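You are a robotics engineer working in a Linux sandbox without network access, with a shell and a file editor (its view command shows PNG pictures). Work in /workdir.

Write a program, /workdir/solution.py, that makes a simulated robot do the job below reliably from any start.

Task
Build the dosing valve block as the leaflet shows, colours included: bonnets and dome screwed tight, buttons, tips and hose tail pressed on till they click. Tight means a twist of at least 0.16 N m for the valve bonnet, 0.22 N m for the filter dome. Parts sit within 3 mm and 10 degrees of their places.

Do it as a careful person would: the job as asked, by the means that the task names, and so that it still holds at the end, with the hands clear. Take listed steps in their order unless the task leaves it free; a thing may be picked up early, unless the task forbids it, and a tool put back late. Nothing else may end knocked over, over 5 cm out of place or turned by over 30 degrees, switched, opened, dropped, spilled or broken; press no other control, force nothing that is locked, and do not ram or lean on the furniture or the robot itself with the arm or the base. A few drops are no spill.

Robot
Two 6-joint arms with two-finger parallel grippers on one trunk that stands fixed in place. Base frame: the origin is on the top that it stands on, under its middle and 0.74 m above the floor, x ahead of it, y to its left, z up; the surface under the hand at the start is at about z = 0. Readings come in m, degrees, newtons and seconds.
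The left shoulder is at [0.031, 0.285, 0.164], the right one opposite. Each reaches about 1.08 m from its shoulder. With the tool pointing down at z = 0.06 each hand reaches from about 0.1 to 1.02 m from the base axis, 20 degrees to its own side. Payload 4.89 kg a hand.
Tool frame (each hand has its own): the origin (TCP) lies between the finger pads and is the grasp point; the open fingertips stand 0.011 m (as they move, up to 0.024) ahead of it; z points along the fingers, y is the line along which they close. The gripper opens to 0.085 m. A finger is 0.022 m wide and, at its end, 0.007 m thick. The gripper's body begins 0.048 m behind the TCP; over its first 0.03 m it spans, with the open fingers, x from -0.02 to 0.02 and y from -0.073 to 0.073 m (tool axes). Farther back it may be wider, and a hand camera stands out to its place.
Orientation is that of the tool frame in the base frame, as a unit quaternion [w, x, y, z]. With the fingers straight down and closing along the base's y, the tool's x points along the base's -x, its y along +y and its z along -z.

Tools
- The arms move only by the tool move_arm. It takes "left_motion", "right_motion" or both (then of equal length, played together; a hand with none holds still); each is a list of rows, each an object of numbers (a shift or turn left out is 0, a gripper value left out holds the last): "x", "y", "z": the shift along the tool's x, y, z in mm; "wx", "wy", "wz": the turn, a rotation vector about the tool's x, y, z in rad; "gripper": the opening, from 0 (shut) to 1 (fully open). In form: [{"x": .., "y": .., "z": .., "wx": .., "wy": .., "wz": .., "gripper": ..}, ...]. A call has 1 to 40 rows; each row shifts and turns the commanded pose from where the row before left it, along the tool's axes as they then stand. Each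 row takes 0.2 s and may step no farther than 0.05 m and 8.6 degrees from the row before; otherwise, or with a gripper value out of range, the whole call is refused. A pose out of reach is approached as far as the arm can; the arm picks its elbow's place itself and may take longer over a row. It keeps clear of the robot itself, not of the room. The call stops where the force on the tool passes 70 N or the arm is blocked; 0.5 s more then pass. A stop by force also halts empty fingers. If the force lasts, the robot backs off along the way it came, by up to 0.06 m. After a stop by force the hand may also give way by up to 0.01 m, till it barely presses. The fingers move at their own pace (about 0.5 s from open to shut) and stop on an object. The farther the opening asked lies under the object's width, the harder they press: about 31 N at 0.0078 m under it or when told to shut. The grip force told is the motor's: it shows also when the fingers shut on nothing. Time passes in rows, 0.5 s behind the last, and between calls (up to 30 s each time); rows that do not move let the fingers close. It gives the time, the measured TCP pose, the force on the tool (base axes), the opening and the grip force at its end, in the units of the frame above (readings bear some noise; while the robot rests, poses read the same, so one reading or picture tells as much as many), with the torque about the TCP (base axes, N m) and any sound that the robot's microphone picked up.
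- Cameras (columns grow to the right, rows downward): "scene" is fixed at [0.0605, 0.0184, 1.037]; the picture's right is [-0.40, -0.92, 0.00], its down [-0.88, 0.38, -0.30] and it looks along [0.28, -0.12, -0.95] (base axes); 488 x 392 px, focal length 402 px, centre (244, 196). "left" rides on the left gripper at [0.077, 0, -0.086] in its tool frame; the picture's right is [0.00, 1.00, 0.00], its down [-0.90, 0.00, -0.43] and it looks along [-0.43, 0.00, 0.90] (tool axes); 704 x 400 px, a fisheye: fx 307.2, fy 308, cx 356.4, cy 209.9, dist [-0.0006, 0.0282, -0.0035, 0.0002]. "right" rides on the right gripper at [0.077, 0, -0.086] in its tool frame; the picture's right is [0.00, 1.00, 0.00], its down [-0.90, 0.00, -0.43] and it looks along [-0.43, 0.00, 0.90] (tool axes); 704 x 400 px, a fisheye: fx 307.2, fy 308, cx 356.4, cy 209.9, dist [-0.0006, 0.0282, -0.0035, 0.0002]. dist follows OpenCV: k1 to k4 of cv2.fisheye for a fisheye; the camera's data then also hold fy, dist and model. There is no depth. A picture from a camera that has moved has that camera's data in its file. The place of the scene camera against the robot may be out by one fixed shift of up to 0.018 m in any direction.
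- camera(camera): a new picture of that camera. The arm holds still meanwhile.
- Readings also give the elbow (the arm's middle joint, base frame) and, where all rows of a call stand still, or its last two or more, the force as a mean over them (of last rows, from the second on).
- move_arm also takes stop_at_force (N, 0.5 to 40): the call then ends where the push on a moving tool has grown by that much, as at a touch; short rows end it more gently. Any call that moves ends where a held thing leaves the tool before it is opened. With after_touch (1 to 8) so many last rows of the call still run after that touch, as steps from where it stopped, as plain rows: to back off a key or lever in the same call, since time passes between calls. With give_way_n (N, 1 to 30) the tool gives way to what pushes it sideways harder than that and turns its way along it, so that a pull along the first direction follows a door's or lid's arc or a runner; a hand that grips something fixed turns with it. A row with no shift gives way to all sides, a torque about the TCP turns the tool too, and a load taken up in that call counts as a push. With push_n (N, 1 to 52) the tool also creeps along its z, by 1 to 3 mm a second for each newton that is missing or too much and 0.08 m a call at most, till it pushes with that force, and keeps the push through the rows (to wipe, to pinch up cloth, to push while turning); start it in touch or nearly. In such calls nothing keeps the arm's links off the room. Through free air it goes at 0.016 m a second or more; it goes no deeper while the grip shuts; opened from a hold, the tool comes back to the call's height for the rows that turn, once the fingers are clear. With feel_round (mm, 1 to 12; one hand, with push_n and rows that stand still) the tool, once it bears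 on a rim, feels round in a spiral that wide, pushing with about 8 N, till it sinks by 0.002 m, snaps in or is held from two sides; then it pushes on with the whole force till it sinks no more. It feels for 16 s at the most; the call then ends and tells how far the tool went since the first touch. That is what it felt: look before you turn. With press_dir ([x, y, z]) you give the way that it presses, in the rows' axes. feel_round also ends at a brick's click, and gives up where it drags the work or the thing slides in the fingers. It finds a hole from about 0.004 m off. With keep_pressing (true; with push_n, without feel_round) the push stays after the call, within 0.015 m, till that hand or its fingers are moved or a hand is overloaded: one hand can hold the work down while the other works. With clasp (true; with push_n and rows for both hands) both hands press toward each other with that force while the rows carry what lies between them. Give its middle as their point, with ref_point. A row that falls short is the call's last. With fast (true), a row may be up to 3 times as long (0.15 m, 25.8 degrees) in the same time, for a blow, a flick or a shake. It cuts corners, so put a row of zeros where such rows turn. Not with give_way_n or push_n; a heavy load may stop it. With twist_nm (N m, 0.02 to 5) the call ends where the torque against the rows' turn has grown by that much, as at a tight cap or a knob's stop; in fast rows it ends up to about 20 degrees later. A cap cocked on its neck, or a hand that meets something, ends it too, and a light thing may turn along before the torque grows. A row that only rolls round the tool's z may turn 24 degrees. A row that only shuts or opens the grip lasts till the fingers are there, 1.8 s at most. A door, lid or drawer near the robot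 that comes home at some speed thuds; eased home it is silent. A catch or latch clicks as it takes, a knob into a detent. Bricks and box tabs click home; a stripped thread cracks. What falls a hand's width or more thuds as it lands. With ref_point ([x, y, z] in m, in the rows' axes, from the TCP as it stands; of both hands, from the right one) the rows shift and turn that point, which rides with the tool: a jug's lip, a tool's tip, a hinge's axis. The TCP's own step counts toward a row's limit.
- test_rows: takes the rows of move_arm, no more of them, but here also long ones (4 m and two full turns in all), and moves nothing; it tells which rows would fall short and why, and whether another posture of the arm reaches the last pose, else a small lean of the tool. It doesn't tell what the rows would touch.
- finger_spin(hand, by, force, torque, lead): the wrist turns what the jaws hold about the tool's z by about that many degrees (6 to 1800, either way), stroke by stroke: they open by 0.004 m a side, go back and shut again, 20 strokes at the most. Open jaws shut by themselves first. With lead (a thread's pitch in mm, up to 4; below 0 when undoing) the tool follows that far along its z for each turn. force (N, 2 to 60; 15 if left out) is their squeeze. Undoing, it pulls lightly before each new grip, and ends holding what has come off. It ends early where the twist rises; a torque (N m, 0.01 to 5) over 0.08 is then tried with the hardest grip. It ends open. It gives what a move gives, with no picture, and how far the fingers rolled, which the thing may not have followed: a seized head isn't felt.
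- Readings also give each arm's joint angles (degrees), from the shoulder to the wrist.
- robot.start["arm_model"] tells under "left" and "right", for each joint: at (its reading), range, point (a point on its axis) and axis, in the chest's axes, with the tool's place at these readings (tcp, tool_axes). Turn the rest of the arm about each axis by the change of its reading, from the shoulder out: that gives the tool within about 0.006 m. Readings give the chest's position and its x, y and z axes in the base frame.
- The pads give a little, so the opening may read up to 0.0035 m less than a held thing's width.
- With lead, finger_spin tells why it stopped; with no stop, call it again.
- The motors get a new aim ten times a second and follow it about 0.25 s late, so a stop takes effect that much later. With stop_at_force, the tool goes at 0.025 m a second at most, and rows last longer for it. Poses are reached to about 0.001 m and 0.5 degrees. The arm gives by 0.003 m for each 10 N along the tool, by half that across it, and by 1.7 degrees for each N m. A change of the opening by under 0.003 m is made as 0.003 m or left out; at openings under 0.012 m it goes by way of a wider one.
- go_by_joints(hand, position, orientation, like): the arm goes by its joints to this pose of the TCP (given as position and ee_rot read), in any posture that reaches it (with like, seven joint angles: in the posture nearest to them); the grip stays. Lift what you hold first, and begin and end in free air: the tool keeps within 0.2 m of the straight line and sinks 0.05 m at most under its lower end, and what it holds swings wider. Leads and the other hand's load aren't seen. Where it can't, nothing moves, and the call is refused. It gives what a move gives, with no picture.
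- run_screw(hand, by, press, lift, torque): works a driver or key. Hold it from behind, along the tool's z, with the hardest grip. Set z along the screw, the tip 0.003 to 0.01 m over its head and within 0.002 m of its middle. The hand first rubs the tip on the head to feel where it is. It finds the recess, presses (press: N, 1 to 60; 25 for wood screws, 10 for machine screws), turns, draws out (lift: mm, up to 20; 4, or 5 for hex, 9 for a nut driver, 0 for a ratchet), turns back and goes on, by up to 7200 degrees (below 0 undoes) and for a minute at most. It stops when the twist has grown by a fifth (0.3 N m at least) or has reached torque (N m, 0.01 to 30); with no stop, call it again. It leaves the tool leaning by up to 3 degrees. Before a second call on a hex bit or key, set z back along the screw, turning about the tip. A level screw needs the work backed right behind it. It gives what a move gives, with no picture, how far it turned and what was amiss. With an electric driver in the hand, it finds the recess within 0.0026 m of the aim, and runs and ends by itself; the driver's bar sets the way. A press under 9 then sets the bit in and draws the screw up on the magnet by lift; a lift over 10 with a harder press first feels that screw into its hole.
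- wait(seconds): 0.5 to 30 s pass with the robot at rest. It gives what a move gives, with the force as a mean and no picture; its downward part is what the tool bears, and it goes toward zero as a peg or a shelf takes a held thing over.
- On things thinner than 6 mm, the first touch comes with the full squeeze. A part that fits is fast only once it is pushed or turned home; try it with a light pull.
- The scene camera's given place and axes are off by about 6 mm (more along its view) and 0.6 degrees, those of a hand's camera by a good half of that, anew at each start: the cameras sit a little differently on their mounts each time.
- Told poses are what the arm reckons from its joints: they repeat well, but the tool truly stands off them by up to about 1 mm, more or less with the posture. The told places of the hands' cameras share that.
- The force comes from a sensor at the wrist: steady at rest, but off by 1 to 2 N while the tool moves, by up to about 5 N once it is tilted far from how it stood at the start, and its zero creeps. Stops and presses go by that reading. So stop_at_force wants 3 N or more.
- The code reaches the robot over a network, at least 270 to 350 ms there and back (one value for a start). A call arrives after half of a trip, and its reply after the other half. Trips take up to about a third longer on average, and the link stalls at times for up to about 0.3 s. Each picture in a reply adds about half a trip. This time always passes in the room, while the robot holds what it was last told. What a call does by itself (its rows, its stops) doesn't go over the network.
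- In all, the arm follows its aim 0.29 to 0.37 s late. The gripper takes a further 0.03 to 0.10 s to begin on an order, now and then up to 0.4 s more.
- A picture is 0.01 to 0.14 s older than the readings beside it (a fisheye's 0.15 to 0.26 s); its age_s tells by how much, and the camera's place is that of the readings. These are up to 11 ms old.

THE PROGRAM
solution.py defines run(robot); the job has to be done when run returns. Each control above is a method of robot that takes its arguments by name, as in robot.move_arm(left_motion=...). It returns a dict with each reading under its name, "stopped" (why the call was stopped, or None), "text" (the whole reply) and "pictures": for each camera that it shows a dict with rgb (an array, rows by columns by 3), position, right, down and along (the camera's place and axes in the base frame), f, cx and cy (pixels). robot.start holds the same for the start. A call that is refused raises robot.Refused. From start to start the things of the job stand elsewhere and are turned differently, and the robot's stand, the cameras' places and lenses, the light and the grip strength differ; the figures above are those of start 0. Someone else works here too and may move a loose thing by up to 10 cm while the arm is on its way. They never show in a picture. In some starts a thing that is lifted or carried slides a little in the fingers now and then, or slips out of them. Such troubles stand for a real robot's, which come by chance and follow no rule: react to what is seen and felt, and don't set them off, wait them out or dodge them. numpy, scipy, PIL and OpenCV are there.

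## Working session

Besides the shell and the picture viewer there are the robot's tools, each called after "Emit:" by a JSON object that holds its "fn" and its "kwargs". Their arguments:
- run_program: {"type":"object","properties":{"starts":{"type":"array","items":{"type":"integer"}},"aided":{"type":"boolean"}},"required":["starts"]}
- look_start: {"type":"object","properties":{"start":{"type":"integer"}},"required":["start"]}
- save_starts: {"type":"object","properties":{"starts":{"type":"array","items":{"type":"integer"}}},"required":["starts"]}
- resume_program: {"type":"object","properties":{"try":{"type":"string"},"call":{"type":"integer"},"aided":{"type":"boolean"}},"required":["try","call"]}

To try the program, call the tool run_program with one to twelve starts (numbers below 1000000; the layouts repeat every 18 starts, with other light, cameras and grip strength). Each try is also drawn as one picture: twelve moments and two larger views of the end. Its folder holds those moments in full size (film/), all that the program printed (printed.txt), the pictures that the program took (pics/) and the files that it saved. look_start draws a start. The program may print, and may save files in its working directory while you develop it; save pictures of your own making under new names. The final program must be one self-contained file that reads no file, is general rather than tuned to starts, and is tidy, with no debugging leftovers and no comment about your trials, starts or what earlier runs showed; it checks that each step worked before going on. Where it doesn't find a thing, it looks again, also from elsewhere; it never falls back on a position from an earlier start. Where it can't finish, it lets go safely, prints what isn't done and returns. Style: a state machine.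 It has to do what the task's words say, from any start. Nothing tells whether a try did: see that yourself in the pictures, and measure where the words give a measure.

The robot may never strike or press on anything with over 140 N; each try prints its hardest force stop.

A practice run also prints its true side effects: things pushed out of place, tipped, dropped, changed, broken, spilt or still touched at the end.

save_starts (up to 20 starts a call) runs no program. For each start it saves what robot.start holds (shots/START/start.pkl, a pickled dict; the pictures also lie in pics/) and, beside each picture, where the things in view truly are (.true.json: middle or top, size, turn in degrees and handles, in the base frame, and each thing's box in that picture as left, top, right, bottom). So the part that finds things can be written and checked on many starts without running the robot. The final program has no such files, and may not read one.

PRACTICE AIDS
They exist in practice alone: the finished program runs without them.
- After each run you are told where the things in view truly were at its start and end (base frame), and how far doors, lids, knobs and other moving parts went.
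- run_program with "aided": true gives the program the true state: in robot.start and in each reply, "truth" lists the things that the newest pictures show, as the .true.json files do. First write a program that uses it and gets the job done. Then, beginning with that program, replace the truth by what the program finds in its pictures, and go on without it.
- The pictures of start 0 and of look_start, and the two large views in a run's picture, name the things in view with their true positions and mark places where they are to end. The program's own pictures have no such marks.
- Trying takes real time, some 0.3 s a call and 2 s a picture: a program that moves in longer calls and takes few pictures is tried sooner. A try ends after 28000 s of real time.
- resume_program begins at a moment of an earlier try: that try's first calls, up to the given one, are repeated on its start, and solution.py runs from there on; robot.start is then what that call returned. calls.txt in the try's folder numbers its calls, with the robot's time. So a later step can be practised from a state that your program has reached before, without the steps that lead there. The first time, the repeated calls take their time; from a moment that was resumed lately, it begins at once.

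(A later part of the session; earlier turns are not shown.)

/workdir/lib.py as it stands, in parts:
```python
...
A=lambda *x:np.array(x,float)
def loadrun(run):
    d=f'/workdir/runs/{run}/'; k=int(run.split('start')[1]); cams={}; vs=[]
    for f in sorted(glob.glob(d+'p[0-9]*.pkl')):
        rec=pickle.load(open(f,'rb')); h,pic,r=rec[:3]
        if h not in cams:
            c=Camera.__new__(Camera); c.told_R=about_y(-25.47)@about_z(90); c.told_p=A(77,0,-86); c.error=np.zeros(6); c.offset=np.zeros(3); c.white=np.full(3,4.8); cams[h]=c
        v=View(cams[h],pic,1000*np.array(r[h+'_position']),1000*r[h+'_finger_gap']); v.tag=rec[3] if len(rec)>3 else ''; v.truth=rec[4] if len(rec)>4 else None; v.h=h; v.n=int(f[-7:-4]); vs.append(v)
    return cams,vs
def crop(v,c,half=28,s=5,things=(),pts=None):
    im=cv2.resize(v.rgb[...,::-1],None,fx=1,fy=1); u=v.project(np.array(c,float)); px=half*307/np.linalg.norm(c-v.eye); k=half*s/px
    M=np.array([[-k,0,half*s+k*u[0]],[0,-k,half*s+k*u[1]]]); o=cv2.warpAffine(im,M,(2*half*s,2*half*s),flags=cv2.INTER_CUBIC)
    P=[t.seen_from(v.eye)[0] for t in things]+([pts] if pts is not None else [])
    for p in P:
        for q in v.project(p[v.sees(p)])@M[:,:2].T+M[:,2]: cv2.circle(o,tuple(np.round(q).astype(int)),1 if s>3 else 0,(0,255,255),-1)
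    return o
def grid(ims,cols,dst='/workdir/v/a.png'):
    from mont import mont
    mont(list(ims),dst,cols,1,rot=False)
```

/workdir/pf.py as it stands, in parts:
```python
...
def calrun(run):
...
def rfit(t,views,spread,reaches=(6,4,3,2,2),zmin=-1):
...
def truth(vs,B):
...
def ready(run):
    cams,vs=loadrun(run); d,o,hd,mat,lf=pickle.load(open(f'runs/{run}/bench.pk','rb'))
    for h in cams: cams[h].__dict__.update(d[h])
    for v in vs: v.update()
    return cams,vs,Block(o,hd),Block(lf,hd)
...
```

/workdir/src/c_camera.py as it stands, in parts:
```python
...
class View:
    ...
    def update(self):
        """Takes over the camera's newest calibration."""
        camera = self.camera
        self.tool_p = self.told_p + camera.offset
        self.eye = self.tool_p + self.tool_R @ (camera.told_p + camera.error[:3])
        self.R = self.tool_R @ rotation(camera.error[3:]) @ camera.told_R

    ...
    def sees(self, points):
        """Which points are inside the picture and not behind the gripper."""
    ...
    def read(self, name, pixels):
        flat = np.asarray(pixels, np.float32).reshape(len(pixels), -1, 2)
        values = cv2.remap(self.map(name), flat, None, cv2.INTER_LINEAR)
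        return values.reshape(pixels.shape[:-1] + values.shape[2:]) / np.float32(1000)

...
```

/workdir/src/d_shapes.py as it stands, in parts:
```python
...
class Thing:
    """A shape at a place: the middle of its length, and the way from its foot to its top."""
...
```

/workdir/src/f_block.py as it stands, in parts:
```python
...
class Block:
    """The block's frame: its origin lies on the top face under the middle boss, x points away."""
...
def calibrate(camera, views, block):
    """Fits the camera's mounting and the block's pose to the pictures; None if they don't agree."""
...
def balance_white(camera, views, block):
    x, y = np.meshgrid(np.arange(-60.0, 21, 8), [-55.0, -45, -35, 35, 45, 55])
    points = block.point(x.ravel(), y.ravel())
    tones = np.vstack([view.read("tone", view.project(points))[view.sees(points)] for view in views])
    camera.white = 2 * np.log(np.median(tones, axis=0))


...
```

```bash
cd /workdir && cat dev.py lib.py pf.py pm.py t10.py
```

```text
import sys,os,pickle,glob,json,time
import numpy as np
np.set_printoptions(suppress=True,linewidth=200,precision=2)
LOG=None
def log(*a):
    global LOG
    if LOG is None: LOG=open('log.txt','w')
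    print(*a,file=LOG,flush=True)
class Rec:
    """wraps the robot: logs calls and saves pictures"""
    def __init__(s,robot): s.r=robot; s.start=robot.start; s.Refused=robot.Refused; s.last=robot.start; s.n=0; s.calls=0; s.tag=''; s.t0=time.time()
    def _note(s,name,kw,r):
        s.calls+=1
        if 'left_position' in r: s.last=r
        h=kw.get('hand') or ('left' if 'left_motion' in kw else 'right')
        if name in('camera','test_rows'): return
        o={k:v for k,v in kw.items() if not k.endswith('motion') and k!='hand'}
        extra=[l for l in r.get('text','').split('\n') if l.strip() and not any(l.startswith(p) for p in('time_s','left_','right_','chest'))]
        extra=[l for l in extra if 'joints allow' not in l and not l.startswith('stopped')]; st=(r['stopped'] or '').replace('the force on the tool changed by as much as was asked','TOUCH').split('; the commanded')[0]
        log(f"#{s.calls} {time.time()-s.t0:.0f}/{r['time_s']:.0f}s {name[:6]} {h[0]}",np.round(np.array(r[h+'_position'])*1000,1),'F',np.round(r[h+'_force'],1),'Tz %.2f'%r[h+'_wrist_torque'][2],'g %.1f/%.0f'%(r[h+'_finger_gap']*1000,r[h+'_gripper_force']),o or '',st,' | '.join(extra)[:400])
    def camera(s,camera):
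        r=s.r.camera(camera=camera); s.n+=1; s._note('camera',{},r)
        pickle.dump((camera,r['pictures'][camera],{k:v for k,v in s.last.items() if k not in('pictures','truth')},s.tag,r.get('truth')),open(f'p{s.n:03d}.pkl','wb')); log(f'#{s.calls} pic {s.n}',s.tag); return r
    def __getattr__(s,name):
        f=getattr(s.r,name)
        def g(**kw):
            r=f(**kw); s._note(name,kw,r); return r
        return g
import glob,pickle,json,os,time,sys
SRC=''.join(open(f).read() for f in sorted(glob.glob('/workdir/src/*.py')))
exec(compile(SRC,'SRC','exec'))
np.set_printoptions(suppress=True,linewidth=200,precision=2)
A=lambda *x:np.array(x,float)
def loadrun(run):
    d=f'/workdir/runs/{run}/'; k=int(run.split('start')[1]); cams={}; vs=[]
    for f in sorted(glob.glob(d+'p[0-9]*.pkl')):
        rec=pickle.load(open(f,'rb')); h,pic,r=rec[:3]
        if h not in cams:
            c=Camera.__new__(Camera); c.told_R=about_y(-25.47)@about_z(90); c.told_p=A(77,0,-86); c.error=np.zeros(6); c.offset=np.zeros(3); c.white=np.full(3,4.8); cams[h]=c
        v=View(cams[h],pic,1000*np.array(r[h+'_position']),1000*r[h+'_finger_gap']); v.tag=rec[3] if len(rec)>3 else ''; v.truth=rec[4] if len(rec)>4 else None; v.h=h; v.n=int(f[-7:-4]); vs.append(v)
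    return cams,vs
def crop(v,c,half=28,s=5,things=(),pts=None):
    im=cv2.resize(v.rgb[...,::-1],None,fx=1,fy=1); u=v.project(np.array(c,float)); px=half*307/np.linalg.norm(c-v.eye); k=half*s/px
    M=np.array([[-k,0,half*s+k*u[0]],[0,-k,half*s+k*u[1]]]); o=cv2.warpAffine(im,M,(2*half*s,2*half*s),flags=cv2.INTER_CUBIC)
    P=[t.seen_from(v.eye)[0] for t in things]+([pts] if pts is not None else [])
    for p in P:
        for q in v.project(p[v.sees(p)])@M[:,:2].T+M[:,2]: cv2.circle(o,tuple(np.round(q).astype(int)),1 if s>3 else 0,(0,255,255),-1)
    return o
def grid(ims,cols,dst='/workdir/v/a.png'):
    from mont import mont
    mont(list(ims),dst,cols,1,rot=False)
from lib import *
import vis0
def calrun(run):
    f=f'/workdir/runs/{run}/cal.pk'; cams,vs=loadrun(run); k=int(run.split('start')[1])%18
    T=[t for c in('scene','left','right') for t in json.load(open(f'shots/{k}/pics/000_{c}.true.json'))['things'] if t['name']=='bowl gasket'][0]
    B=np.round((A(*T['centre'])*1000+[170,70,0])/5)*5; B[2]=43
    if not os.path.exists(f):
        o={}
        for h in cams:
            o[h]=vis0.fit([vis0.V(pickle.load(open(f'runs/{run}/p{v.n:03d}.pkl','rb'))) for v in vs if v.tag=='cal' and v.h==h],vis0.block,[0]*6+list(B)+[0],[5,5,5,1,1,1,10,10,10,3],(10,10,8,6,4,3,2,2),verbose=False)
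        pickle.dump(o,open(f,'wb'))
    o=pickle.load(open(f,'rb'))
    for h in cams: cams[h].error=o[h][:6]; cams[h].offset=B-o[h][6:9]
    for v in vs: v.update()
    return cams,vs,B
def rfit(t,views,spread,reaches=(6,4,3,2,2),zmin=-1):
    st=np.zeros(6); rows=None
    for K in reaches:
        J=[];O=[];rows=[]
        for v in views:
            P,T,_,_=t.seen_from(v.eye); ok=v.sees(P)&((P-t.at(0))@t.axis>zmin); P,T=P[ok],T[ok]
            if len(P)<4: continue
            o,f,g=v.find_edges(P,T,K); J.append(np.hstack([g,np.radians(np.cross(P-t.centre,g))])[f]); O.append(o[f]); rows.append((P[f],o[f],g[f]))
        if not J: return None
        d=robust_step(np.vstack(J),np.concatenate(O),max(.5,K/4),spread,st); st+=d; t.centre=t.centre+d[:3]; t.axis=rotation(d[3:])@t.axis
    return rows
def profile(shape,cases,iters=4,sig=1.0):
    c0=shape.corners.copy()
    for it in range(iters):
        J=[];O=[]; C=shape.corners; S=np.diff(C,axis=0)
        for t,views,spread,zmin in cases:
            t.shape=shape; rows=rfit(t,views,spread,(4,3,3),zmin)
            for P,o,g in rows or []:
                d=P-t.at(0); z=d@t.axis; rad=d-z[:,None]*t.axis; q=np.stack([np.linalg.norm(rad,axis=1),z],1)
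                u=np.clip(((q[:,None]-C[:-1])*S).sum(2)/((S*S).sum(1)+1e-9),0,1); k=np.argmin(np.linalg.norm(q[:,None]-C[:-1]-u[...,None]*S,axis=2),1); u=u[np.arange(len(k)),k]
                j=np.zeros((len(k),len(C),2)); gg=np.stack([(g*unit(rad)).sum(1),g@t.axis],1); j[np.arange(len(k)),k]+=gg*(1-u)[:,None]; j[np.arange(len(k)),k+1]+=gg*u[:,None]
                J.append(j.reshape(len(k),-1)); O.append(o)
        sp=np.full(C.shape,sig*.3); sp[C[:,0]==0]=1e-3; sp[c0[:,1]==0,1]=1e-3; sp[c0[:,1]==c0[:,1].max(),1]=1e-3
        O=np.concatenate(O); J=np.vstack(J); d=robust_step(J,O,.6,sp.ravel(),(C-c0).ravel()).reshape(-1,2)
        shape=Shape(shape.name,shape.paint,[(*c,p) for c,p in zip(C+d,shape.paints+[''])])
    print(shape.name,'n',len(O),'med %.2f'%np.median(abs(O)),' '.join('(%.1f,%.1f)'%tuple(c) for c in shape.corners))
    for c in cases: c[0].shape=shape
    return shape
NAMES={'valve seat':SEAT,'blue valve stem':STEMS['blue'],'red valve stem':STEMS['red'],'valve spring':SPRING,'white nozzle':NOZZLES['white'],'black nozzle':NOZZLES['black'],'inlet filter':FILTER,'bowl gasket':GASKET,'valve bonnet':BONNET,'blue valve button':BUTTONS['blue'],'red valve button':BUTTONS['red'],'yellow metering tip':TIPS['yellow'],'purple metering tip':TIPS['purple'],'filter dome':DOME,'hose tail':TAIL}
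RUNS6=[f'006_start{k}' for k in(0,1,2,3,4,5,6,7,9,11,15,17)]
def truth(vs,B):
    o=[]
    for v in vs:
        if v.tag!='survey': continue
        for t in v.truth or []:
            if t['name'] in NAMES:
                c=A(*t['centre'])*1000
                if not any(u.shape is NAMES[t['name']] and np.linalg.norm(u.centre-c)<40 for u in o): o.append(Thing(NAMES[t['name']],c,UP.copy())); o[-1].tilt=t['tilt']; o[-1].yaw=t['yaw']
    for sh,c in[(DOME,(10,350,37)),(TAIL,(-170,60,32))]:
        if not any(u.shape is sh for u in o): o.append(Thing(sh,A(B[0]+c[0],B[1]+c[1],c[2]),UP.copy())); o[-1].tilt=0
    return o
def ready(run):
    cams,vs=loadrun(run); d,o,hd,mat,lf=pickle.load(open(f'runs/{run}/bench.pk','rb'))
    for h in cams: cams[h].__dict__.update(d[h])
    for v in vs: v.update()
    return cams,vs,Block(o,hd),Block(lf,hd)
def draw(v,lines,s=1):
    im=cv2.resize(v.rgb[...,::-1],None,fx=s,fy=s,interpolation=cv2.INTER_CUBIC)
    for a,b in lines:
        for q in ((v.project(np.linspace(a,b,40))+.5)*s).astype(int): cv2.circle(im,tuple(q),1 if s>1.5 else 0,(0,0,255),-1)
    return cv2.rotate(im,cv2.ROTATE_180)
import sys,pickle,cv2
from mont import mont
def pm(run,ids,dst='v/a.png',cols=4,s=1.6,box=(256,130,456,330)):
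    ims=[]
    for i in ids:
        rec=pickle.load(open(f'/workdir/runs/{run}/p{i:03d}.pkl','rb')); im=rec[1]['rgb'][...,::-1]
        if box: im=im[box[1]:box[3],box[0]:box[2]]
        im=cv2.rotate(cv2.resize(im,None,fx=s,fy=s,interpolation=cv2.INTER_CUBIC),cv2.ROTATE_180); cv2.putText(im,f'{i} {rec[3]}',(3,14),0,.45,(0,255,255),1); ims.append(im)
    mont(ims,dst,cols,1,rot=False)
if __name__=='__main__':
    a=sys.argv; kw={}
    if len(a)>3: kw['cols']=int(a[3]); kw['s']=float(a[4])
    if len(a)>5: kw['box']=None if a[5]=='-' else tuple(map(int,a[5].split(',')))
    pm(a[1],[int(i) for i in a[2].split(',')],**kw)
from pf import *
import collections
W=collections.Counter({s:2 if s in(SEAT,SPRING,BONNET) else 1 for s in SHAPES})
SC=collections.defaultdict(list)
for run in (RUNS6 if len(sys.argv)<2 else [f'006_start{k}' for k in sys.argv[1:]]):
    cams,vs,b,lf=ready(run); S=[v for v in vs if v.tag=='survey']; t0=time.time(); lf=find_leaflet([v for v in S if v.eye[0]>300],b); t1=time.time(); be=Bench(b,lf)
    F=Finder(be,S).survey(W,[]); TT=truth(vs,b.origin.round()); out=[]
    for t in TT:
        m=[f for f in F if f.shape is t.shape and np.linalg.norm(f.centre-t.centre)<12]
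        if not m: out.append(f'MISS {t.shape.name} {t.centre} {t.tilt}'); continue
        f=m[0]; f.ok=1; e=np.linalg.norm(f.centre-t.centre); SC[t.shape.name+('' if t.tilt<10 else ' L')].append(f.score)
        if e>2.5 or abs(min(f.lean,180-f.lean)-min(t.tilt,180-t.tilt))>8 or (t.tilt<10 and f.lean>10): out.append(f'{t.shape.name} e{e:.1f} lean {f.lean:.0f}/{t.tilt} s{f.score:.2f}')
    out+=[f'FALSE {f.shape.name} {f.centre.round()} {f.lean:.0f} s{f.score:.2f}' for f in F if not hasattr(f,'ok')]
    print(run[4:],'t %.1f %.1f'%(t1-t0,time.time()-t1),b.local(lf.origin)[:2].round(),'%.1f'%lf.heading,'; '.join(out),flush=True)
    pickle.dump([(f.shape.name,f.centre,f.axis,f.score) for f in F],open(f'runs/{run}/found.pk','wb'))
print('; '.join('%s %.2f-%.2f-%.2f'%(k,min(v),np.median(v),max(v)) for k,v in sorted(SC.items())))
```

View /workdir/start0/pics/000_scene.png

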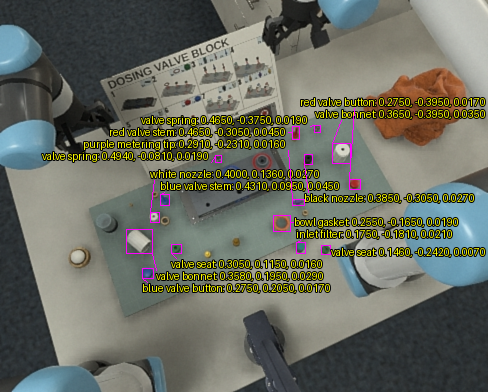

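```bash
cd /workdir && cat e6.py e7.py; cat t8.py; ls runs; ls v; cat mont.py; ls shots shots/0 shots/0/pics
```

```text
import sys; sys.path.insert(0,'/workdir')
from dev import *
import vis0
exec(open('/workdir/src/a_geometry.py').read()+open('/workdir/src/b_robot.py').read())
A=lambda *x:np.array(x,float)
def run(robot):
    k=int(os.getcwd().split('start')[-1]); TR={}
    for t in json.load(open(f'/workdir/shots/{k%18}/pics/000_scene.true.json'))['things']+json.load(open(f'/workdir/shots/{k%18}/pics/000_right.true.json'))['things']+json.load(open(f'/workdir/shots/{k%18}/pics/000_left.true.json'))['things']: TR.setdefault(t['name'],[]).append(t)
    B=A(*TR['bowl gasket'][0]['centre'])*1000+[170,70,0]; B=np.round(B/5)*5; B[2]=43
    R=Rec(robot); arms={h:Arm(R,h) for h in('right','left')}; S=B-[425,-95,43]
    def park(a): a.move(a.pose.at_height(max(250,a.pose.p[2])),Pose(A(480,a.side*500,360),a.side*25))
    def pic(a,tag): R.tag=tag; R.camera(a.name)
    park(arms['left']); offs={}
    for h,a in arms.items():
        a.grip(0); s=a.side
        for x,y,z,t in[(450,330,210,-12),(380,330,200,10),(290,330,190,28),(290,110,190,28),(380,110,200,10),(450,110,210,-12)]:
            a.move(Pose(A(x,s*y,z),0,t)); pic(a,'survey')
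        n0=R.n
        for d,hh,t in [((35,0,87),0,-20),((-10,0,77),0,0),((-65,0,67),0,25),((-95,0,67),0,50),((-35,35,67),-80,45),((-35,-35,67),80,45)]:
            a.move(Pose(B+d,hh,t),gap=85); pic(a,'cal')
        vs=[vis0.V(pickle.load(open(f,'rb'))) for f in sorted(glob.glob('p0*.pkl'))[n0:]]
        x=vis0.calib(vs,x0=list(B)); log(x); offs[h]=(x[6:9]-B)*[1,1,0]
        for t in [t for n in TR for t in TR[n] if t['tilt']>20]:
            c=A(*t['centre'])*1000
            if (c[1]>0)!=(s>0) or t.get('done'): continue
            for n in TR:
                for u in TR[n]:
                    if u['centre']==t['centre']: u['done']=1
            for hh in(0,90,180):
                hh=hh if h=='right' else -hh
                P=Pose(A(*c[:2],105)+20*level(hh),hh,20)
                if arm_balls(s,P) is None or P.p[0]>B[0]+110: continue
                a.move(a.pose.at_height(160),P.at_height(160),P); pic(a,'close '+t['name'])
        park(a)
    def use(h):
        nonlocal a
        if a.name!=h: park(a)
        a=arms[h]
    def pick(name,xy,ztip,w,gap=None,h=0):
        P=Pose(A(*xy,ztip+fingertip(w))+offs[a.name]+S,h)
        a.move(a.pose.at_height(max(170,a.pose.p[2])),P.at_height(170),P.shifted(UP*50),gap=min(85,w+16)); pic(a,name+' hover')
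        a.move(P,step=20); a.grip(0 if gap is None else gap); pic(a,name+' gripped'); a.move(P.shifted(UP*50),step=20); pic(a,name+' lifted')
        return P
    def put(name,P,z0,dxy,zrim,zend,w,h=0):
        k=P.p[2]-z0; T=Pose(A(B[0]+dxy[0],B[1]+dxy[1],zrim+k)+offs[a.name],h); H=max(170,zrim+k+15,125+k)
        a.move(a.pose.at_height(H),T.at_height(H),T.shifted(UP*6)); pic(a,name+' over')
        a.move(T.at_height(zend+k-4),stop_at_force=5,step=4)
        log('==',name,'bottom at %.1f'%(a.p[2]-k),'expected',zend); pic(a,name+' in'); return k
    def away(w,name):
        a.grip(min(85,w+14)); a.move(a.pose.shifted(UP*50),step=25); pic(a,name+' done')
    def press(n,k,name,**kw):
        a.play([{}]*8,push_n=n,**kw); a.adopt(); log('==',name,'pressed',n,'bottom at %.1f'%(a.p[2]-k))
    def simple(name,xy,z0,ztip,w,dxy,zrim,zend,gap=None,push=0):
        P=pick(name,xy,ztip,w,gap); k=put(name,P,z0,dxy,zrim,zend,w)
        if a.p[2]-k>zrim-1.5 and zend<zrim-3 and not push: press(10,k,name,feel_round=3)
        if push: press(push,k,name); pic(a,name+' pressed')
        away(w,name)
    if k==1:
        use('right'); simple('gasket',(255,-165),16,15,43,(0,90),61,43,gap=38)
        use('left'); name='dome'; P=pick(name,(435,255),40,42); kk=put(name,P,9,(0,90),61,43,42)
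        for i in range(2):
            a.read(R.finger_spin(hand=a.name,by=1500,force=25,torque=.3,lead=1.5)); a.adopt(); log('==',name,'spun bottom at %.1f'%(a.p[2]-kk)); pic(a,name+' spun')
    if k==17:
        use('left'); simple('seat',(305,115),9,17,22,(0,-90),59,53,gap=19)
        use('right'); simple('stem',(465,-305),9,60,8,(0,-90),67,43)
        simple('button',(275,-395),9,13,26,(0,-90),115,103,push=30)
    if k==2:
        use('right'); simple('nozzle',(385,-305),9,31,22,(-52,-90),43,26)
        use('left'); simple('tip',(255,45),11,23,14,(-52,-90),61,50,push=30)
    if k==3:
        use('right'); P=Pose(A(255,-165,15+fingertip(43))+offs[a.name]+S); a.move(P.at_height(170),P,gap=55)
        for g in(43,40,37,34,31,28,55): a.grip(g); pic(a,'gasket %d'%g)
import sys; sys.path.insert(0,'/workdir')
from dev import *
import vis0
exec(open('/workdir/src/a_geometry.py').read()+open('/workdir/src/b_robot.py').read())
A=lambda *x:np.array(x,float)
def run(robot):
    k=int(os.getcwd().split('start')[-1]); TR={}
    for t in json.load(open(f'/workdir/shots/{k%18}/pics/000_scene.true.json'))['things']+json.load(open(f'/workdir/shots/{k%18}/pics/000_right.true.json'))['things']+json.load(open(f'/workdir/shots/{k%18}/pics/000_left.true.json'))['things']: TR.setdefault(t['name'],[]).append(t)
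    B=A(*TR['bowl gasket'][0]['centre'])*1000+[170,70,0]; B=np.round(B/5)*5; B[2]=43
    R=Rec(robot); arms={h:Arm(R,h) for h in('right','left')}; S=B-[425,-95,43]
    def park(a): a.move(a.pose.at_height(max(250,a.pose.p[2])),Pose(A(480,a.side*500,360),a.side*25))
    def pic(a,tag): R.tag=tag; R.camera(a.name)
    park(arms['left']); a=arms['right']; offs={'left':A(0,0,0),'right':A(0,0,0)}
    def use(h):
        nonlocal a
        if a.name!=h: park(a)
        a=arms[h]
    def pick(name,xy,ztip,w,gap=None,h=0):
        P=Pose(A(*xy,ztip+fingertip(w))+offs[a.name]+S,h)
        a.move(a.pose.at_height(max(170,a.pose.p[2])),P.at_height(170),P.shifted(UP*50),gap=min(85,w+16)); pic(a,name+' hover')
        a.move(P,step=20); a.grip(0 if gap is None else gap); pic(a,name+' gripped'); a.move(P.shifted(UP*50),step=20); pic(a,name+' lifted')
        return P
    def put(name,P,z0,dxy,zrim,zend,w,h=0):
        k=P.p[2]-z0; T=Pose(A(B[0]+dxy[0],B[1]+dxy[1],zrim+k)+offs[a.name],h); H=max(170,zrim+k+15,125+k)
        a.move(a.pose.at_height(H),T.at_height(H),T.shifted(UP*6)); pic(a,name+' over')
        a.move(T.at_height(zend+k-4),stop_at_force=5,step=4)
        log('==',name,'bottom at %.1f'%(a.p[2]-k),'expected',zend); pic(a,name+' in'); return k
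    def away(w,name):
        a.grip(min(85,w+14)); a.move(a.pose.shifted(UP*50),step=25); pic(a,name+' done')
    def press(n,k,name,**kw):
        a.play([{}]*8,push_n=n,**kw); a.adopt(); log('==',name,'pressed',n,'bottom at %.1f'%(a.p[2]-k))
    def simple(name,xy,z0,ztip,w,dxy,zrim,zend,gap=None,push=0):
        P=pick(name,xy,ztip,w,gap); k=put(name,P,z0,dxy,zrim,zend,w)
        if a.p[2]-k>zrim-1.5 and zend<zrim-3 and not push: press(10,k,name,feel_round=3)
        if push: press(push,k,name); pic(a,name+' pressed')
        away(w,name)
    def gasket(h,ztip,gap,dy=0,w=43):
        P=Pose(A(255,-165,ztip+fingertip(gap))+S+dy*level(h+90),h); a.move(P.at_height(170),P.shifted(UP*10),gap=w+12); a.move(P); pic(a,'down'); a.grip(gap); pic(a,'gripped'); a.move(P.shifted(UP*30),step=10); pic(a,'lifted')
        kk=P.p[2]-16; T=Pose(B+[0,90,18+kk]+dy*level(h+90),h); a.move(a.pose.at_height(120),T.at_height(120),T.shifted(UP*3)); pic(a,'over')
        a.move(T.shifted(-UP*20),stop_at_force=3,step=4); log('== bottom',a.p[2]-kk); pic(a,'in'); a.grip(w+5); pic(a,'open'); a.move(a.pose.shifted(UP*50)); pic(a,'done')
    if k==0: gasket(0,11.5,41)
    if k==1: gasket(90,11,41)
    if k==4: gasket(90,11,36)
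    if k==5: gasket(90,14,6,dy=16.7,w=6)
    if k==3:
        use('left'); simple('nozzle',(385,115),9,31,22,(-52,0),43,26)
        simple('tip',(255,45),11,25,14,(-52,0),61,50,push=12)
        a.grip(0); a.move(Pose(B+[-52,0,38+24+3])); a.move(a.pose.shifted(-UP*8),stop_at_force=4); press(30,0,'top')
from pf import *
for k in range(18):
    for c in('scene','left','right'):
        T=[t for t in json.load(open(f'shots/{k}/pics/000_{c}.true.json'))['things'] if t['name']=='leaflet']
        if T: print(k,A(*T[0]['centre'])*1000,T[0]['yaw'],T[0]['size'],end='; '); break
print()
for run in RUNS6:
    t0=time.time(); cams,vs=loadrun(run); S=[v for v in vs if v.tag=='survey']; b0=find_block(S); t1=time.time(); b=None
    for h in('right','left'):
        V=[v for v in vs if v.tag=='cal' and v.h==h]; bb=calibrate(cams[h],V,b0); b=b or bb; cams[h].offset=b.origin-bb.origin
        for v in vs: v.update()
        balance_white(cams[h],V,b)
    t2=time.time(); be=Bench(b,S)
    print(run[4:],b0.origin,'%.0f'%b0.heading,b.origin,'%.2f'%b.heading,cams['left'].offset,'mat',be.mat[0][:2],be.mat[1][:2],'leaf',be.leaflet.origin[:2].round(),'t %.1f %.1f %.1f'%(t1-t0,t2-t1,time.time()-t2))
    pickle.dump(({h:cams[h].__dict__ for h in cams},b.origin,b.heading,be.mat,be.leaflet.origin),open(f'runs/{run}/bench.pk','wb'))
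002_start0
003_start0
003_start11
003_start9
004_start9
005_start1
006_start0
006_start1
006_start11
006_start15
006_start17
006_start2
006_start3
006_start4
006_start5
006_start6
006_start7
006_start9
007_start0
007_start1
007_start3
007_start4
007_start5
a.png
b.png
c.png
m0.png
m1.png
m2.png
m3.png
import sys,cv2,numpy as np,glob,os
def mont(files,dst,cols=2,s=1.4,box=None,rot=True,lab=True):
    ims=[]
    for f in files:
        im=cv2.imread(f) if isinstance(f,str) else f
        if box: im=im[box[1]:box[3],box[0]:box[2]]
        im=cv2.resize(im,None,fx=s,fy=s,interpolation=cv2.INTER_CUBIC)
        if rot: im=cv2.rotate(im,cv2.ROTATE_180)
        if lab and isinstance(f,str): cv2.putText(im,os.path.basename(f)[:-4],(5,18),0,0.55,(0,255,255),1)
        ims.append(im)
    H=max(i.shape[0] for i in ims);W=max(i.shape[1] for i in ims)
    ims=[cv2.copyMakeBorder(i,0,H-i.shape[0],0,W-i.shape[1],0) for i in ims]
    while len(ims)%cols: ims.append(np.zeros_like(ims[0]))
    cv2.imwrite(dst,np.vstack([np.hstack(ims[i:i+cols]) for i in range(0,len(ims),cols)]))
if __name__=='__main__':
    a=sys.argv
    box=None if a[4]=='-' else [int(x) for x in a[4].split(',')]
    mont(a[5:],a[1],int(a[2]),float(a[3]),box,rot=os.environ.get('ROT','1')=='1')
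shots:
0
1
10
11
12
13
14
15
16
17
2
3
4
5
6
7
8
9

shots/0:
pics
start.pkl

shots/0/pics:
000_left.json
000_left.png
000_left.true.json
000_right.json
000_right.png
000_right.true.json
000_scene.json
000_scene.png
000_scene.true.json
```

```bash
cd /workdir && cat > t11.py <<'E'
from pf import *
names=sys.argv[1].split(','); runs=sys.argv[2].split(','); ims=[]; half=int(sys.argv[3]); s=int(sys.argv[4])
for k in runs:
    cams,vs,b,lf=ready(f'006_start{k}'); TT=truth(vs,b.origin.round())
    for t in TT:
        if t.shape.name.split()[-1] in names and t.tilt<10:
            V=sorted([v for v in vs if v.sees(t.centre+np.vstack([12*np.eye(3),-12*np.eye(3)])).all()],key=lambda v:np.linalg.norm(v.eye-t.centre))[:3]
            for v in V: ims.append(crop(v,t.centre,half,s,[t] if len(sys.argv)>5 else []))
grid(ims,6)
E
python t11.py dome 0,2,5,7 45 3
```

```text
(no output)
```

View /workdir/v/a.png

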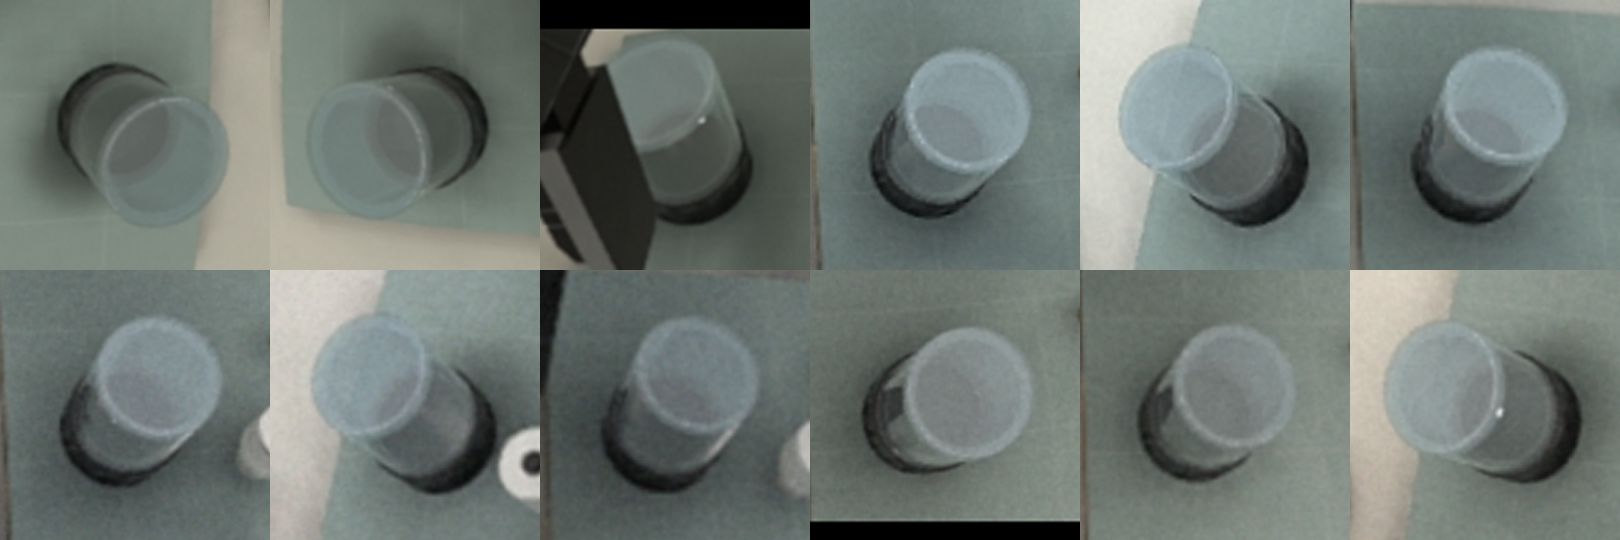

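```bash
cd /workdir && python t11.py dome 0,2 45 3 o && cp v/a.png v/b.png && python t11.py spring 0,2,5,7 22 6 && python - <<'E'
import cv2,numpy as np
a=cv2.imread('/workdir/v/a.png');b=cv2.imread('/workdir/v/b.png')
b=cv2.resize(b,(a.shape[1],int(b.shape[0]*a.shape[1]/b.shape[1])))
cv2.imwrite('/workdir/v/a.png',np.vstack([b,a]))
E
```

```text
(no output)
```

View /workdir/v/a.png

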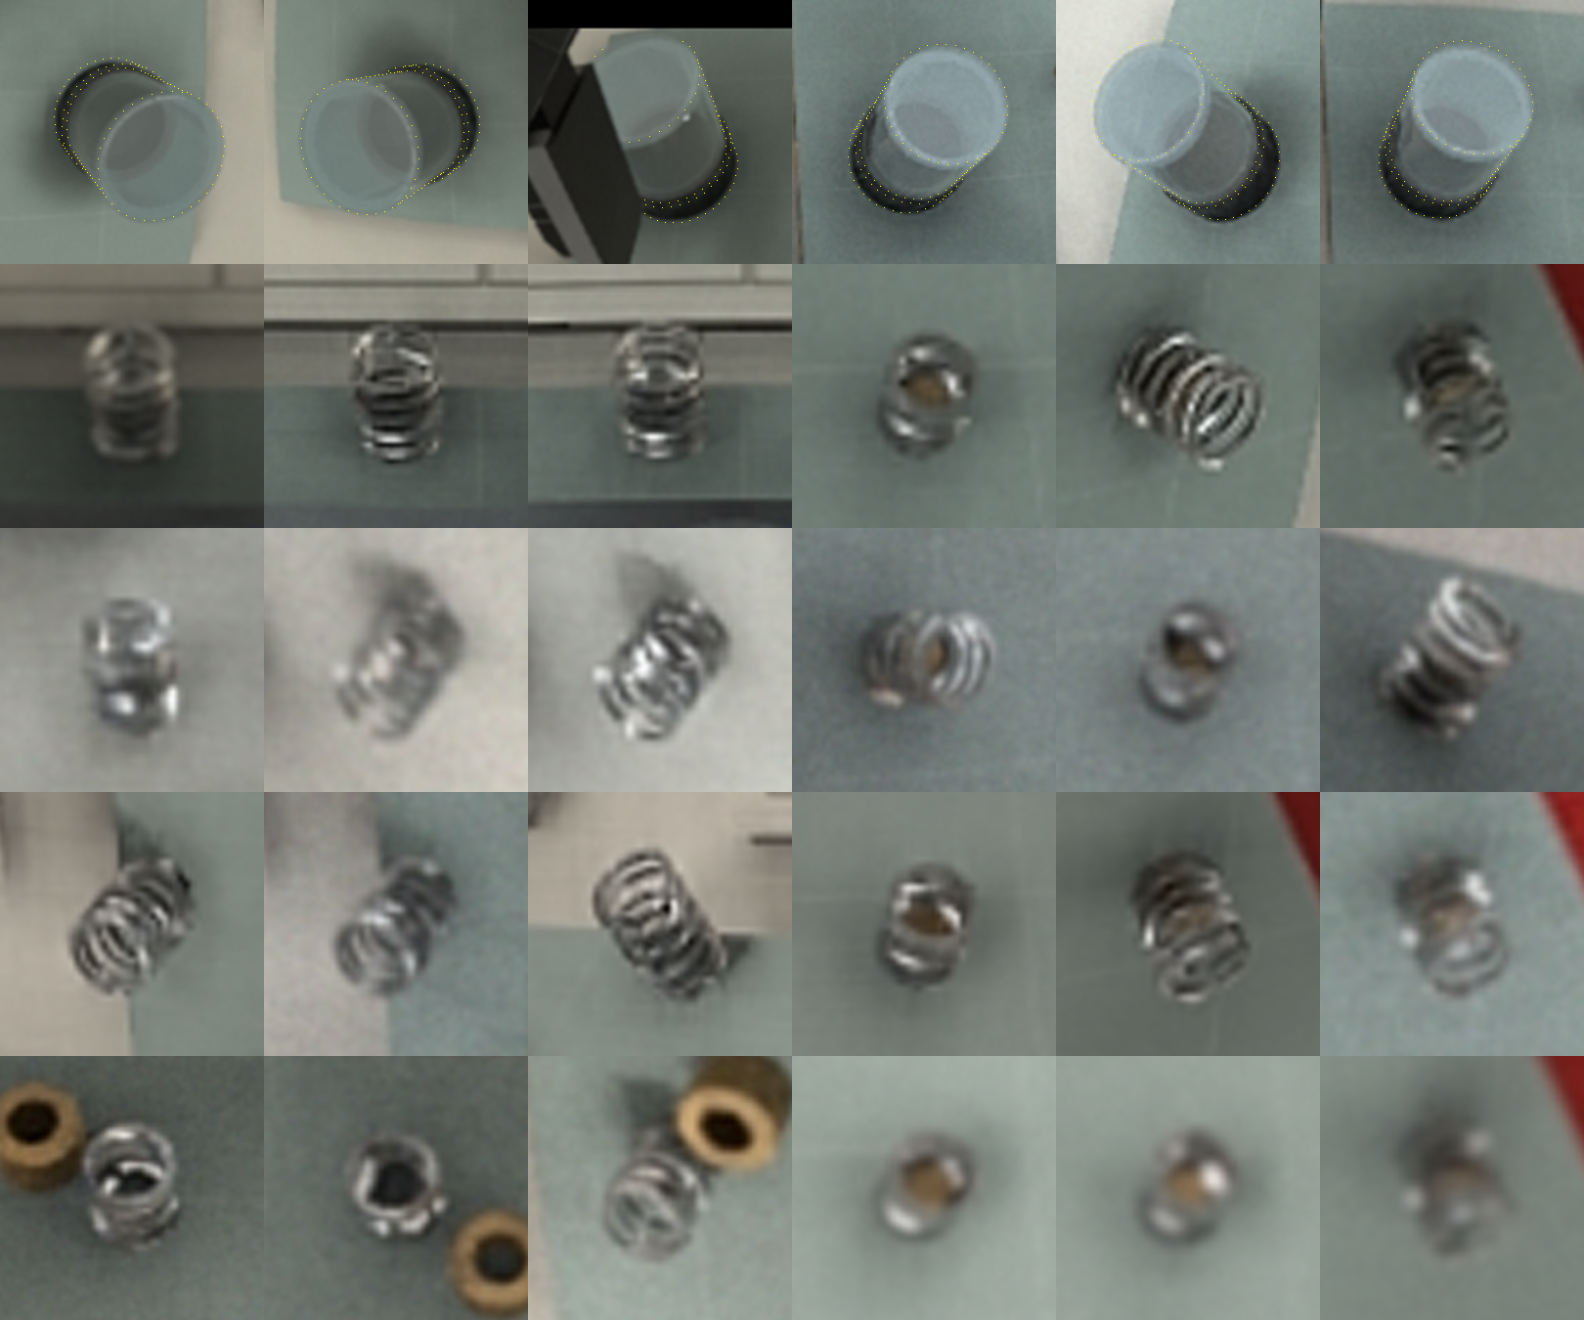

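```bash
cd /workdir && python - <<'E'
from pf import *
cams,vs=loadrun('005_start1')
print([(v.n,v.h[0],v.tag) for v in vs if 'hover' in v.tag or 'cal' in v.tag or 'done' in v.tag or 'over' in v.tag])
E
ls runs/005_start1 | grep -v "^p[0-9]"; cat t9.py | head -40
```

```text
[(1, 'r', 'cal'), (2, 'r', 'cal'), (3, 'r', 'cal'), (4, 'r', 'cal'), (5, 'r', 'cal'), (6, 'r', 'cal'), (7, 'r', 'gasket hover'), (11, 'r', 'gasket over'), (14, 'r', 'gasket done'), (15, 'r', 'seat hover'), (19, 'r', 'seat over'), (22, 'r', 'seat done'), (23, 'r', 'seat hover'), (27, 'r', 'seat over'), (31, 'r', 'seat done'), (32, 'r', 'filter hover'), (36, 'r', 'filter over'), (39, 'r', 'filter done'), (40, 'r', 'stemb hover'), (44, 'r', 'stemb over'), (47, 'r', 'stemb done'), (48, 'r', 'stemr hover'), (52, 'r', 'stemr over'), (55, 'r', 'stemr done'), (56, 'r', 'spring hover'), (60, 'r', 'spring over'), (63, 'r', 'spring done'), (64, 'r', 'spring hover'), (68, 'r', 'spring over'), (71, 'r', 'spring done'), (72, 'r', 'dome hover'), (76, 'r', 'dome over'), (81, 'r', 'dome done'), (82, 'r', 'bonnet hover'), (86, 'r', 'bonnet over'), (91, 'r', 'bonnet done'), (92, 'r', 'bonnet hover'), (96, 'r', 'bonnet over'), (101, 'r', 'bonnet done'), (102, 'r', 'buttonb hover'), (106, 'r', 'buttonb over'), (110, 'r', 'buttonb done'), (111, 'r', 'buttonr hover'), (115, 'r', 'buttonr over'), (119, 'r', 'buttonr done'), (120, 'r', 'nozzlew hover'), (124, 'r', 'nozzlew over'), (128, 'r', 'nozzlew done'), (129, 'r', 'nozzleb hover'), (133, 'r', 'nozzleb over'), (136, 'r', 'nozzleb done'), (137, 'r', 'tail hover'), (141, 'r', 'tail over'), (145, 'r', 'tail done'), (146, 'r', 'tipy hover'), (150, 'r', 'tipy over'), (154, 'r', 'tipy done')]
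cal.pk
calls.txt
film
film.png
log.txt
pics
printed.txt
solution.py
from pf import *
ims=[]
for run,i in(('006_start7',6),('006_start1',0),('006_start2',11),('006_start11',0)):
    cams,vs,b,lf=ready(run); S=[v for v in vs if v.tag=='survey']; p=lf.point; q=b.point
    L=[(p(0,-210),p(0,210)),(p(0,-210),p(190,-210,265)),(p(0,210),p(190,210,265)),(p(0,210),p(190,210)),(p(0,-210),p(190,-210))]
    for x0,x1,y,z in((-70,30,125,0),(-82,42,148,-30)): L+=[(q(x0,-y,z),q(x0,y,z)),(q(x1,-y,z),q(x1,y,z)),(q(x0,y,z),q(x1,y,z)),(q(x0,-y,z),q(x1,-y,z))]
    ims.append(draw(S[i],L,1.2))
grid(ims,2)
```

```bash
cd /workdir && cat > r5.py <<'E'
from pf import *
def load5():
    cams,vs=loadrun('005_start1'); V=[v for v in vs if v.tag=='cal']; c=cams['right']
    b=calibrate(c,V,Block(A(425,-95,43),0)); c.offset=A(425,-95,43)-b.origin; b=Block(A(425,-95,43),0)
    for v in vs: v.update()
    balance_white(c,V,b)
    return {v.n:v for v in vs},b
# name: shape, hover picture, foot height at source, foot height at the end, place
STEPS=[(GASKET,7,16,43,(0,90)),(SEAT,15,9,53,(0,0)),(SEAT,23,9,53,(0,-90)),(FILTER,32,9,53,(0,90)),(STEMS['blue'],40,9,43,(0,0)),(STEMS['red'],48,9,43,(0,-90)),(SPRING,56,9,71,(0,0)),(SPRING,64,9,71,(0,-90)),(DOME,72,9,48.5,(0,90)),(BONNET,82,9,45,(0,0)),(BONNET,92,9,45,(0,-90)),(BUTTONS['blue'],102,9,106.5,(0,0)),(BUTTONS['red'],111,9,106.5,(0,-90)),(NOZZLES['white'],120,9,26,(-52,0)),(NOZZLES['black'],129,9,26,(-52,-90)),(TAIL,137,11,33,(-52,90)),(TIPS['yellow'],146,11,51,(-52,0))]
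if __name__=='__main__':
    V,b=load5(); ims=[]
    for sh,n,z0,z1,xy in STEPS:
        if sh.name.split()[-1] not in sys.argv[1].split(','): continue
        v=V[n]; t=Thing(sh,A(*v.tool_p[:2],z0+sh.height/2),UP.copy()); rfit(t,[v],[3,3,.3,.01,.01,.01]); h=max(20,int(sh.height*.75))
        s=135/h
        ims.append(cv2.resize(crop(v,t.centre,h,8),(400,400),interpolation=cv2.INTER_AREA)); ims.append(cv2.resize(crop(v,t.centre,h,8,[t]),(400,400),interpolation=cv2.INTER_AREA))
        k=V[n+2].tool_p[2]-t.centre[2]; v=V[n+4]; k=V[n+1].tool_p-t.centre; t2=Thing(sh,v.tool_p-k,UP.copy()); rfit(t2,[v],[2,.3,.5,.01,2,.01]); print(sh.name,t.centre,t2.centre-v.tool_p+k,t2.axis)
        ims.append(cv2.resize(crop(v,t2.centre,h,8),(400,400),interpolation=cv2.INTER_AREA)); ims.append(cv2.resize(crop(v,t2.centre,h,8,[t2]),(400,400),interpolation=cv2.INTER_AREA))
    grid(ims,4)
E
python r5.py tail,tip,dome,filter
```

```text
Traceback (most recent call last):
  File "/workdir/r5.py", line 11, in <module>
    V,b=load5(); ims=[]
        ~~~~~^^
  File "/workdir/r5.py", line 4, in load5
    b=calibrate(c,V,Block(A(425,-95,43),0)); c.offset=A(425,-95,43)-b.origin; b=Block(A(425,-95,43),0)
                                                                    ^^^^^^^^
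AttributeError: 'NoneType' object has no attribute 'origin'
```

View /workdir/v/a.png

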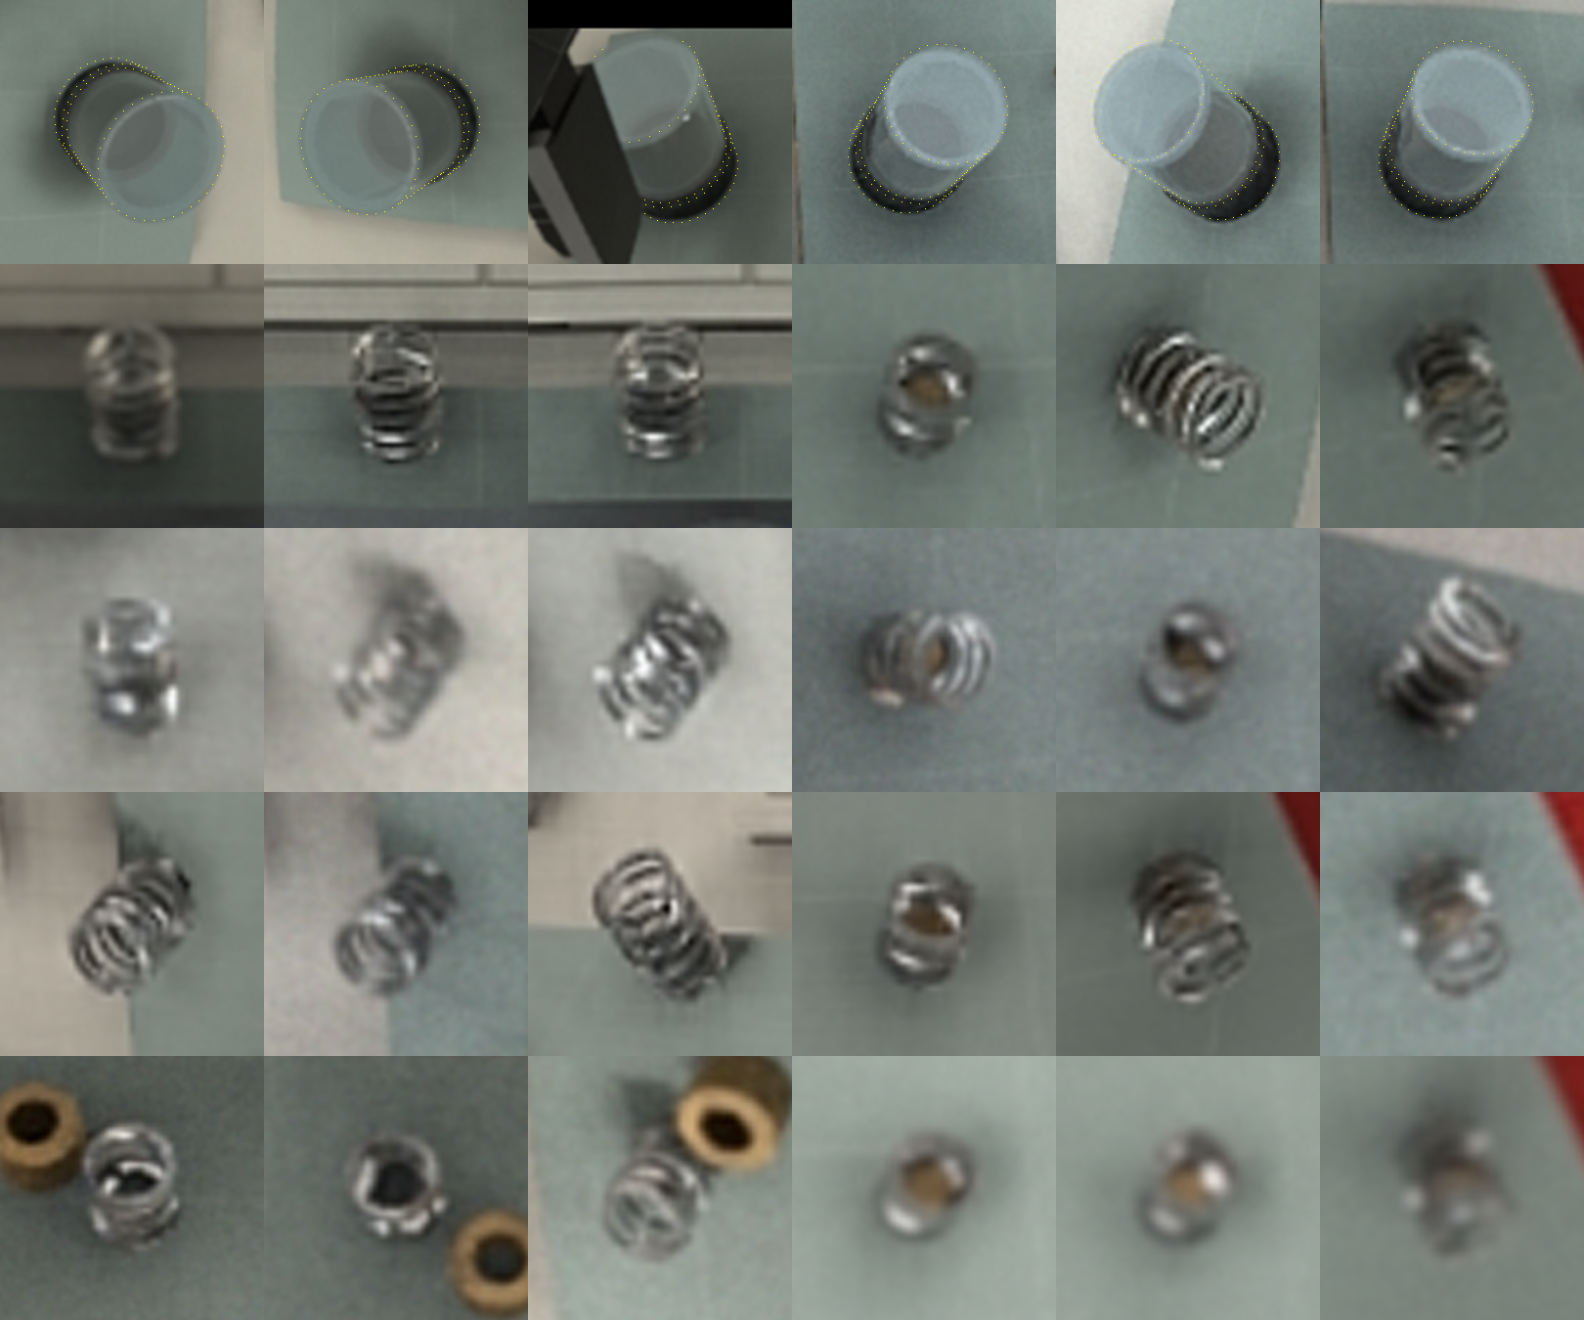

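```bash
cd /workdir && python - <<'E'
s=open('r5.py').read()
s=s.replace("b=calibrate(c,V,Block(A(425,-95,43),0)); c.offset=A(425,-95,43)-b.origin; b=Block(A(425,-95,43),0)","B=calrun('005_start1')[2]; b=calibrate(c,V,Block(B,0)); c.offset=B-b.origin; b=Block(B,0)")
open('r5.py','w').write(s)
E
python r5.py tail,tip,dome,filter
```

```text
filter [ 322.42 -298.25   30.03] [-0.67  0.17 -0.02] [0.03 0.   1.  ]
dome [433.38 189.9   37.02] [-1.23  0.02 -0.02] [ 0.01 -0.    1.  ]
hose tail [256.15  14.91  31.97] [0.39 0.21 0.05] [ 0.04 -0.    1.  ]
yellow tip [307.98  73.24  25.99] [ 1.15 -0.01 -0.01] [-0. -0.  1.]
```

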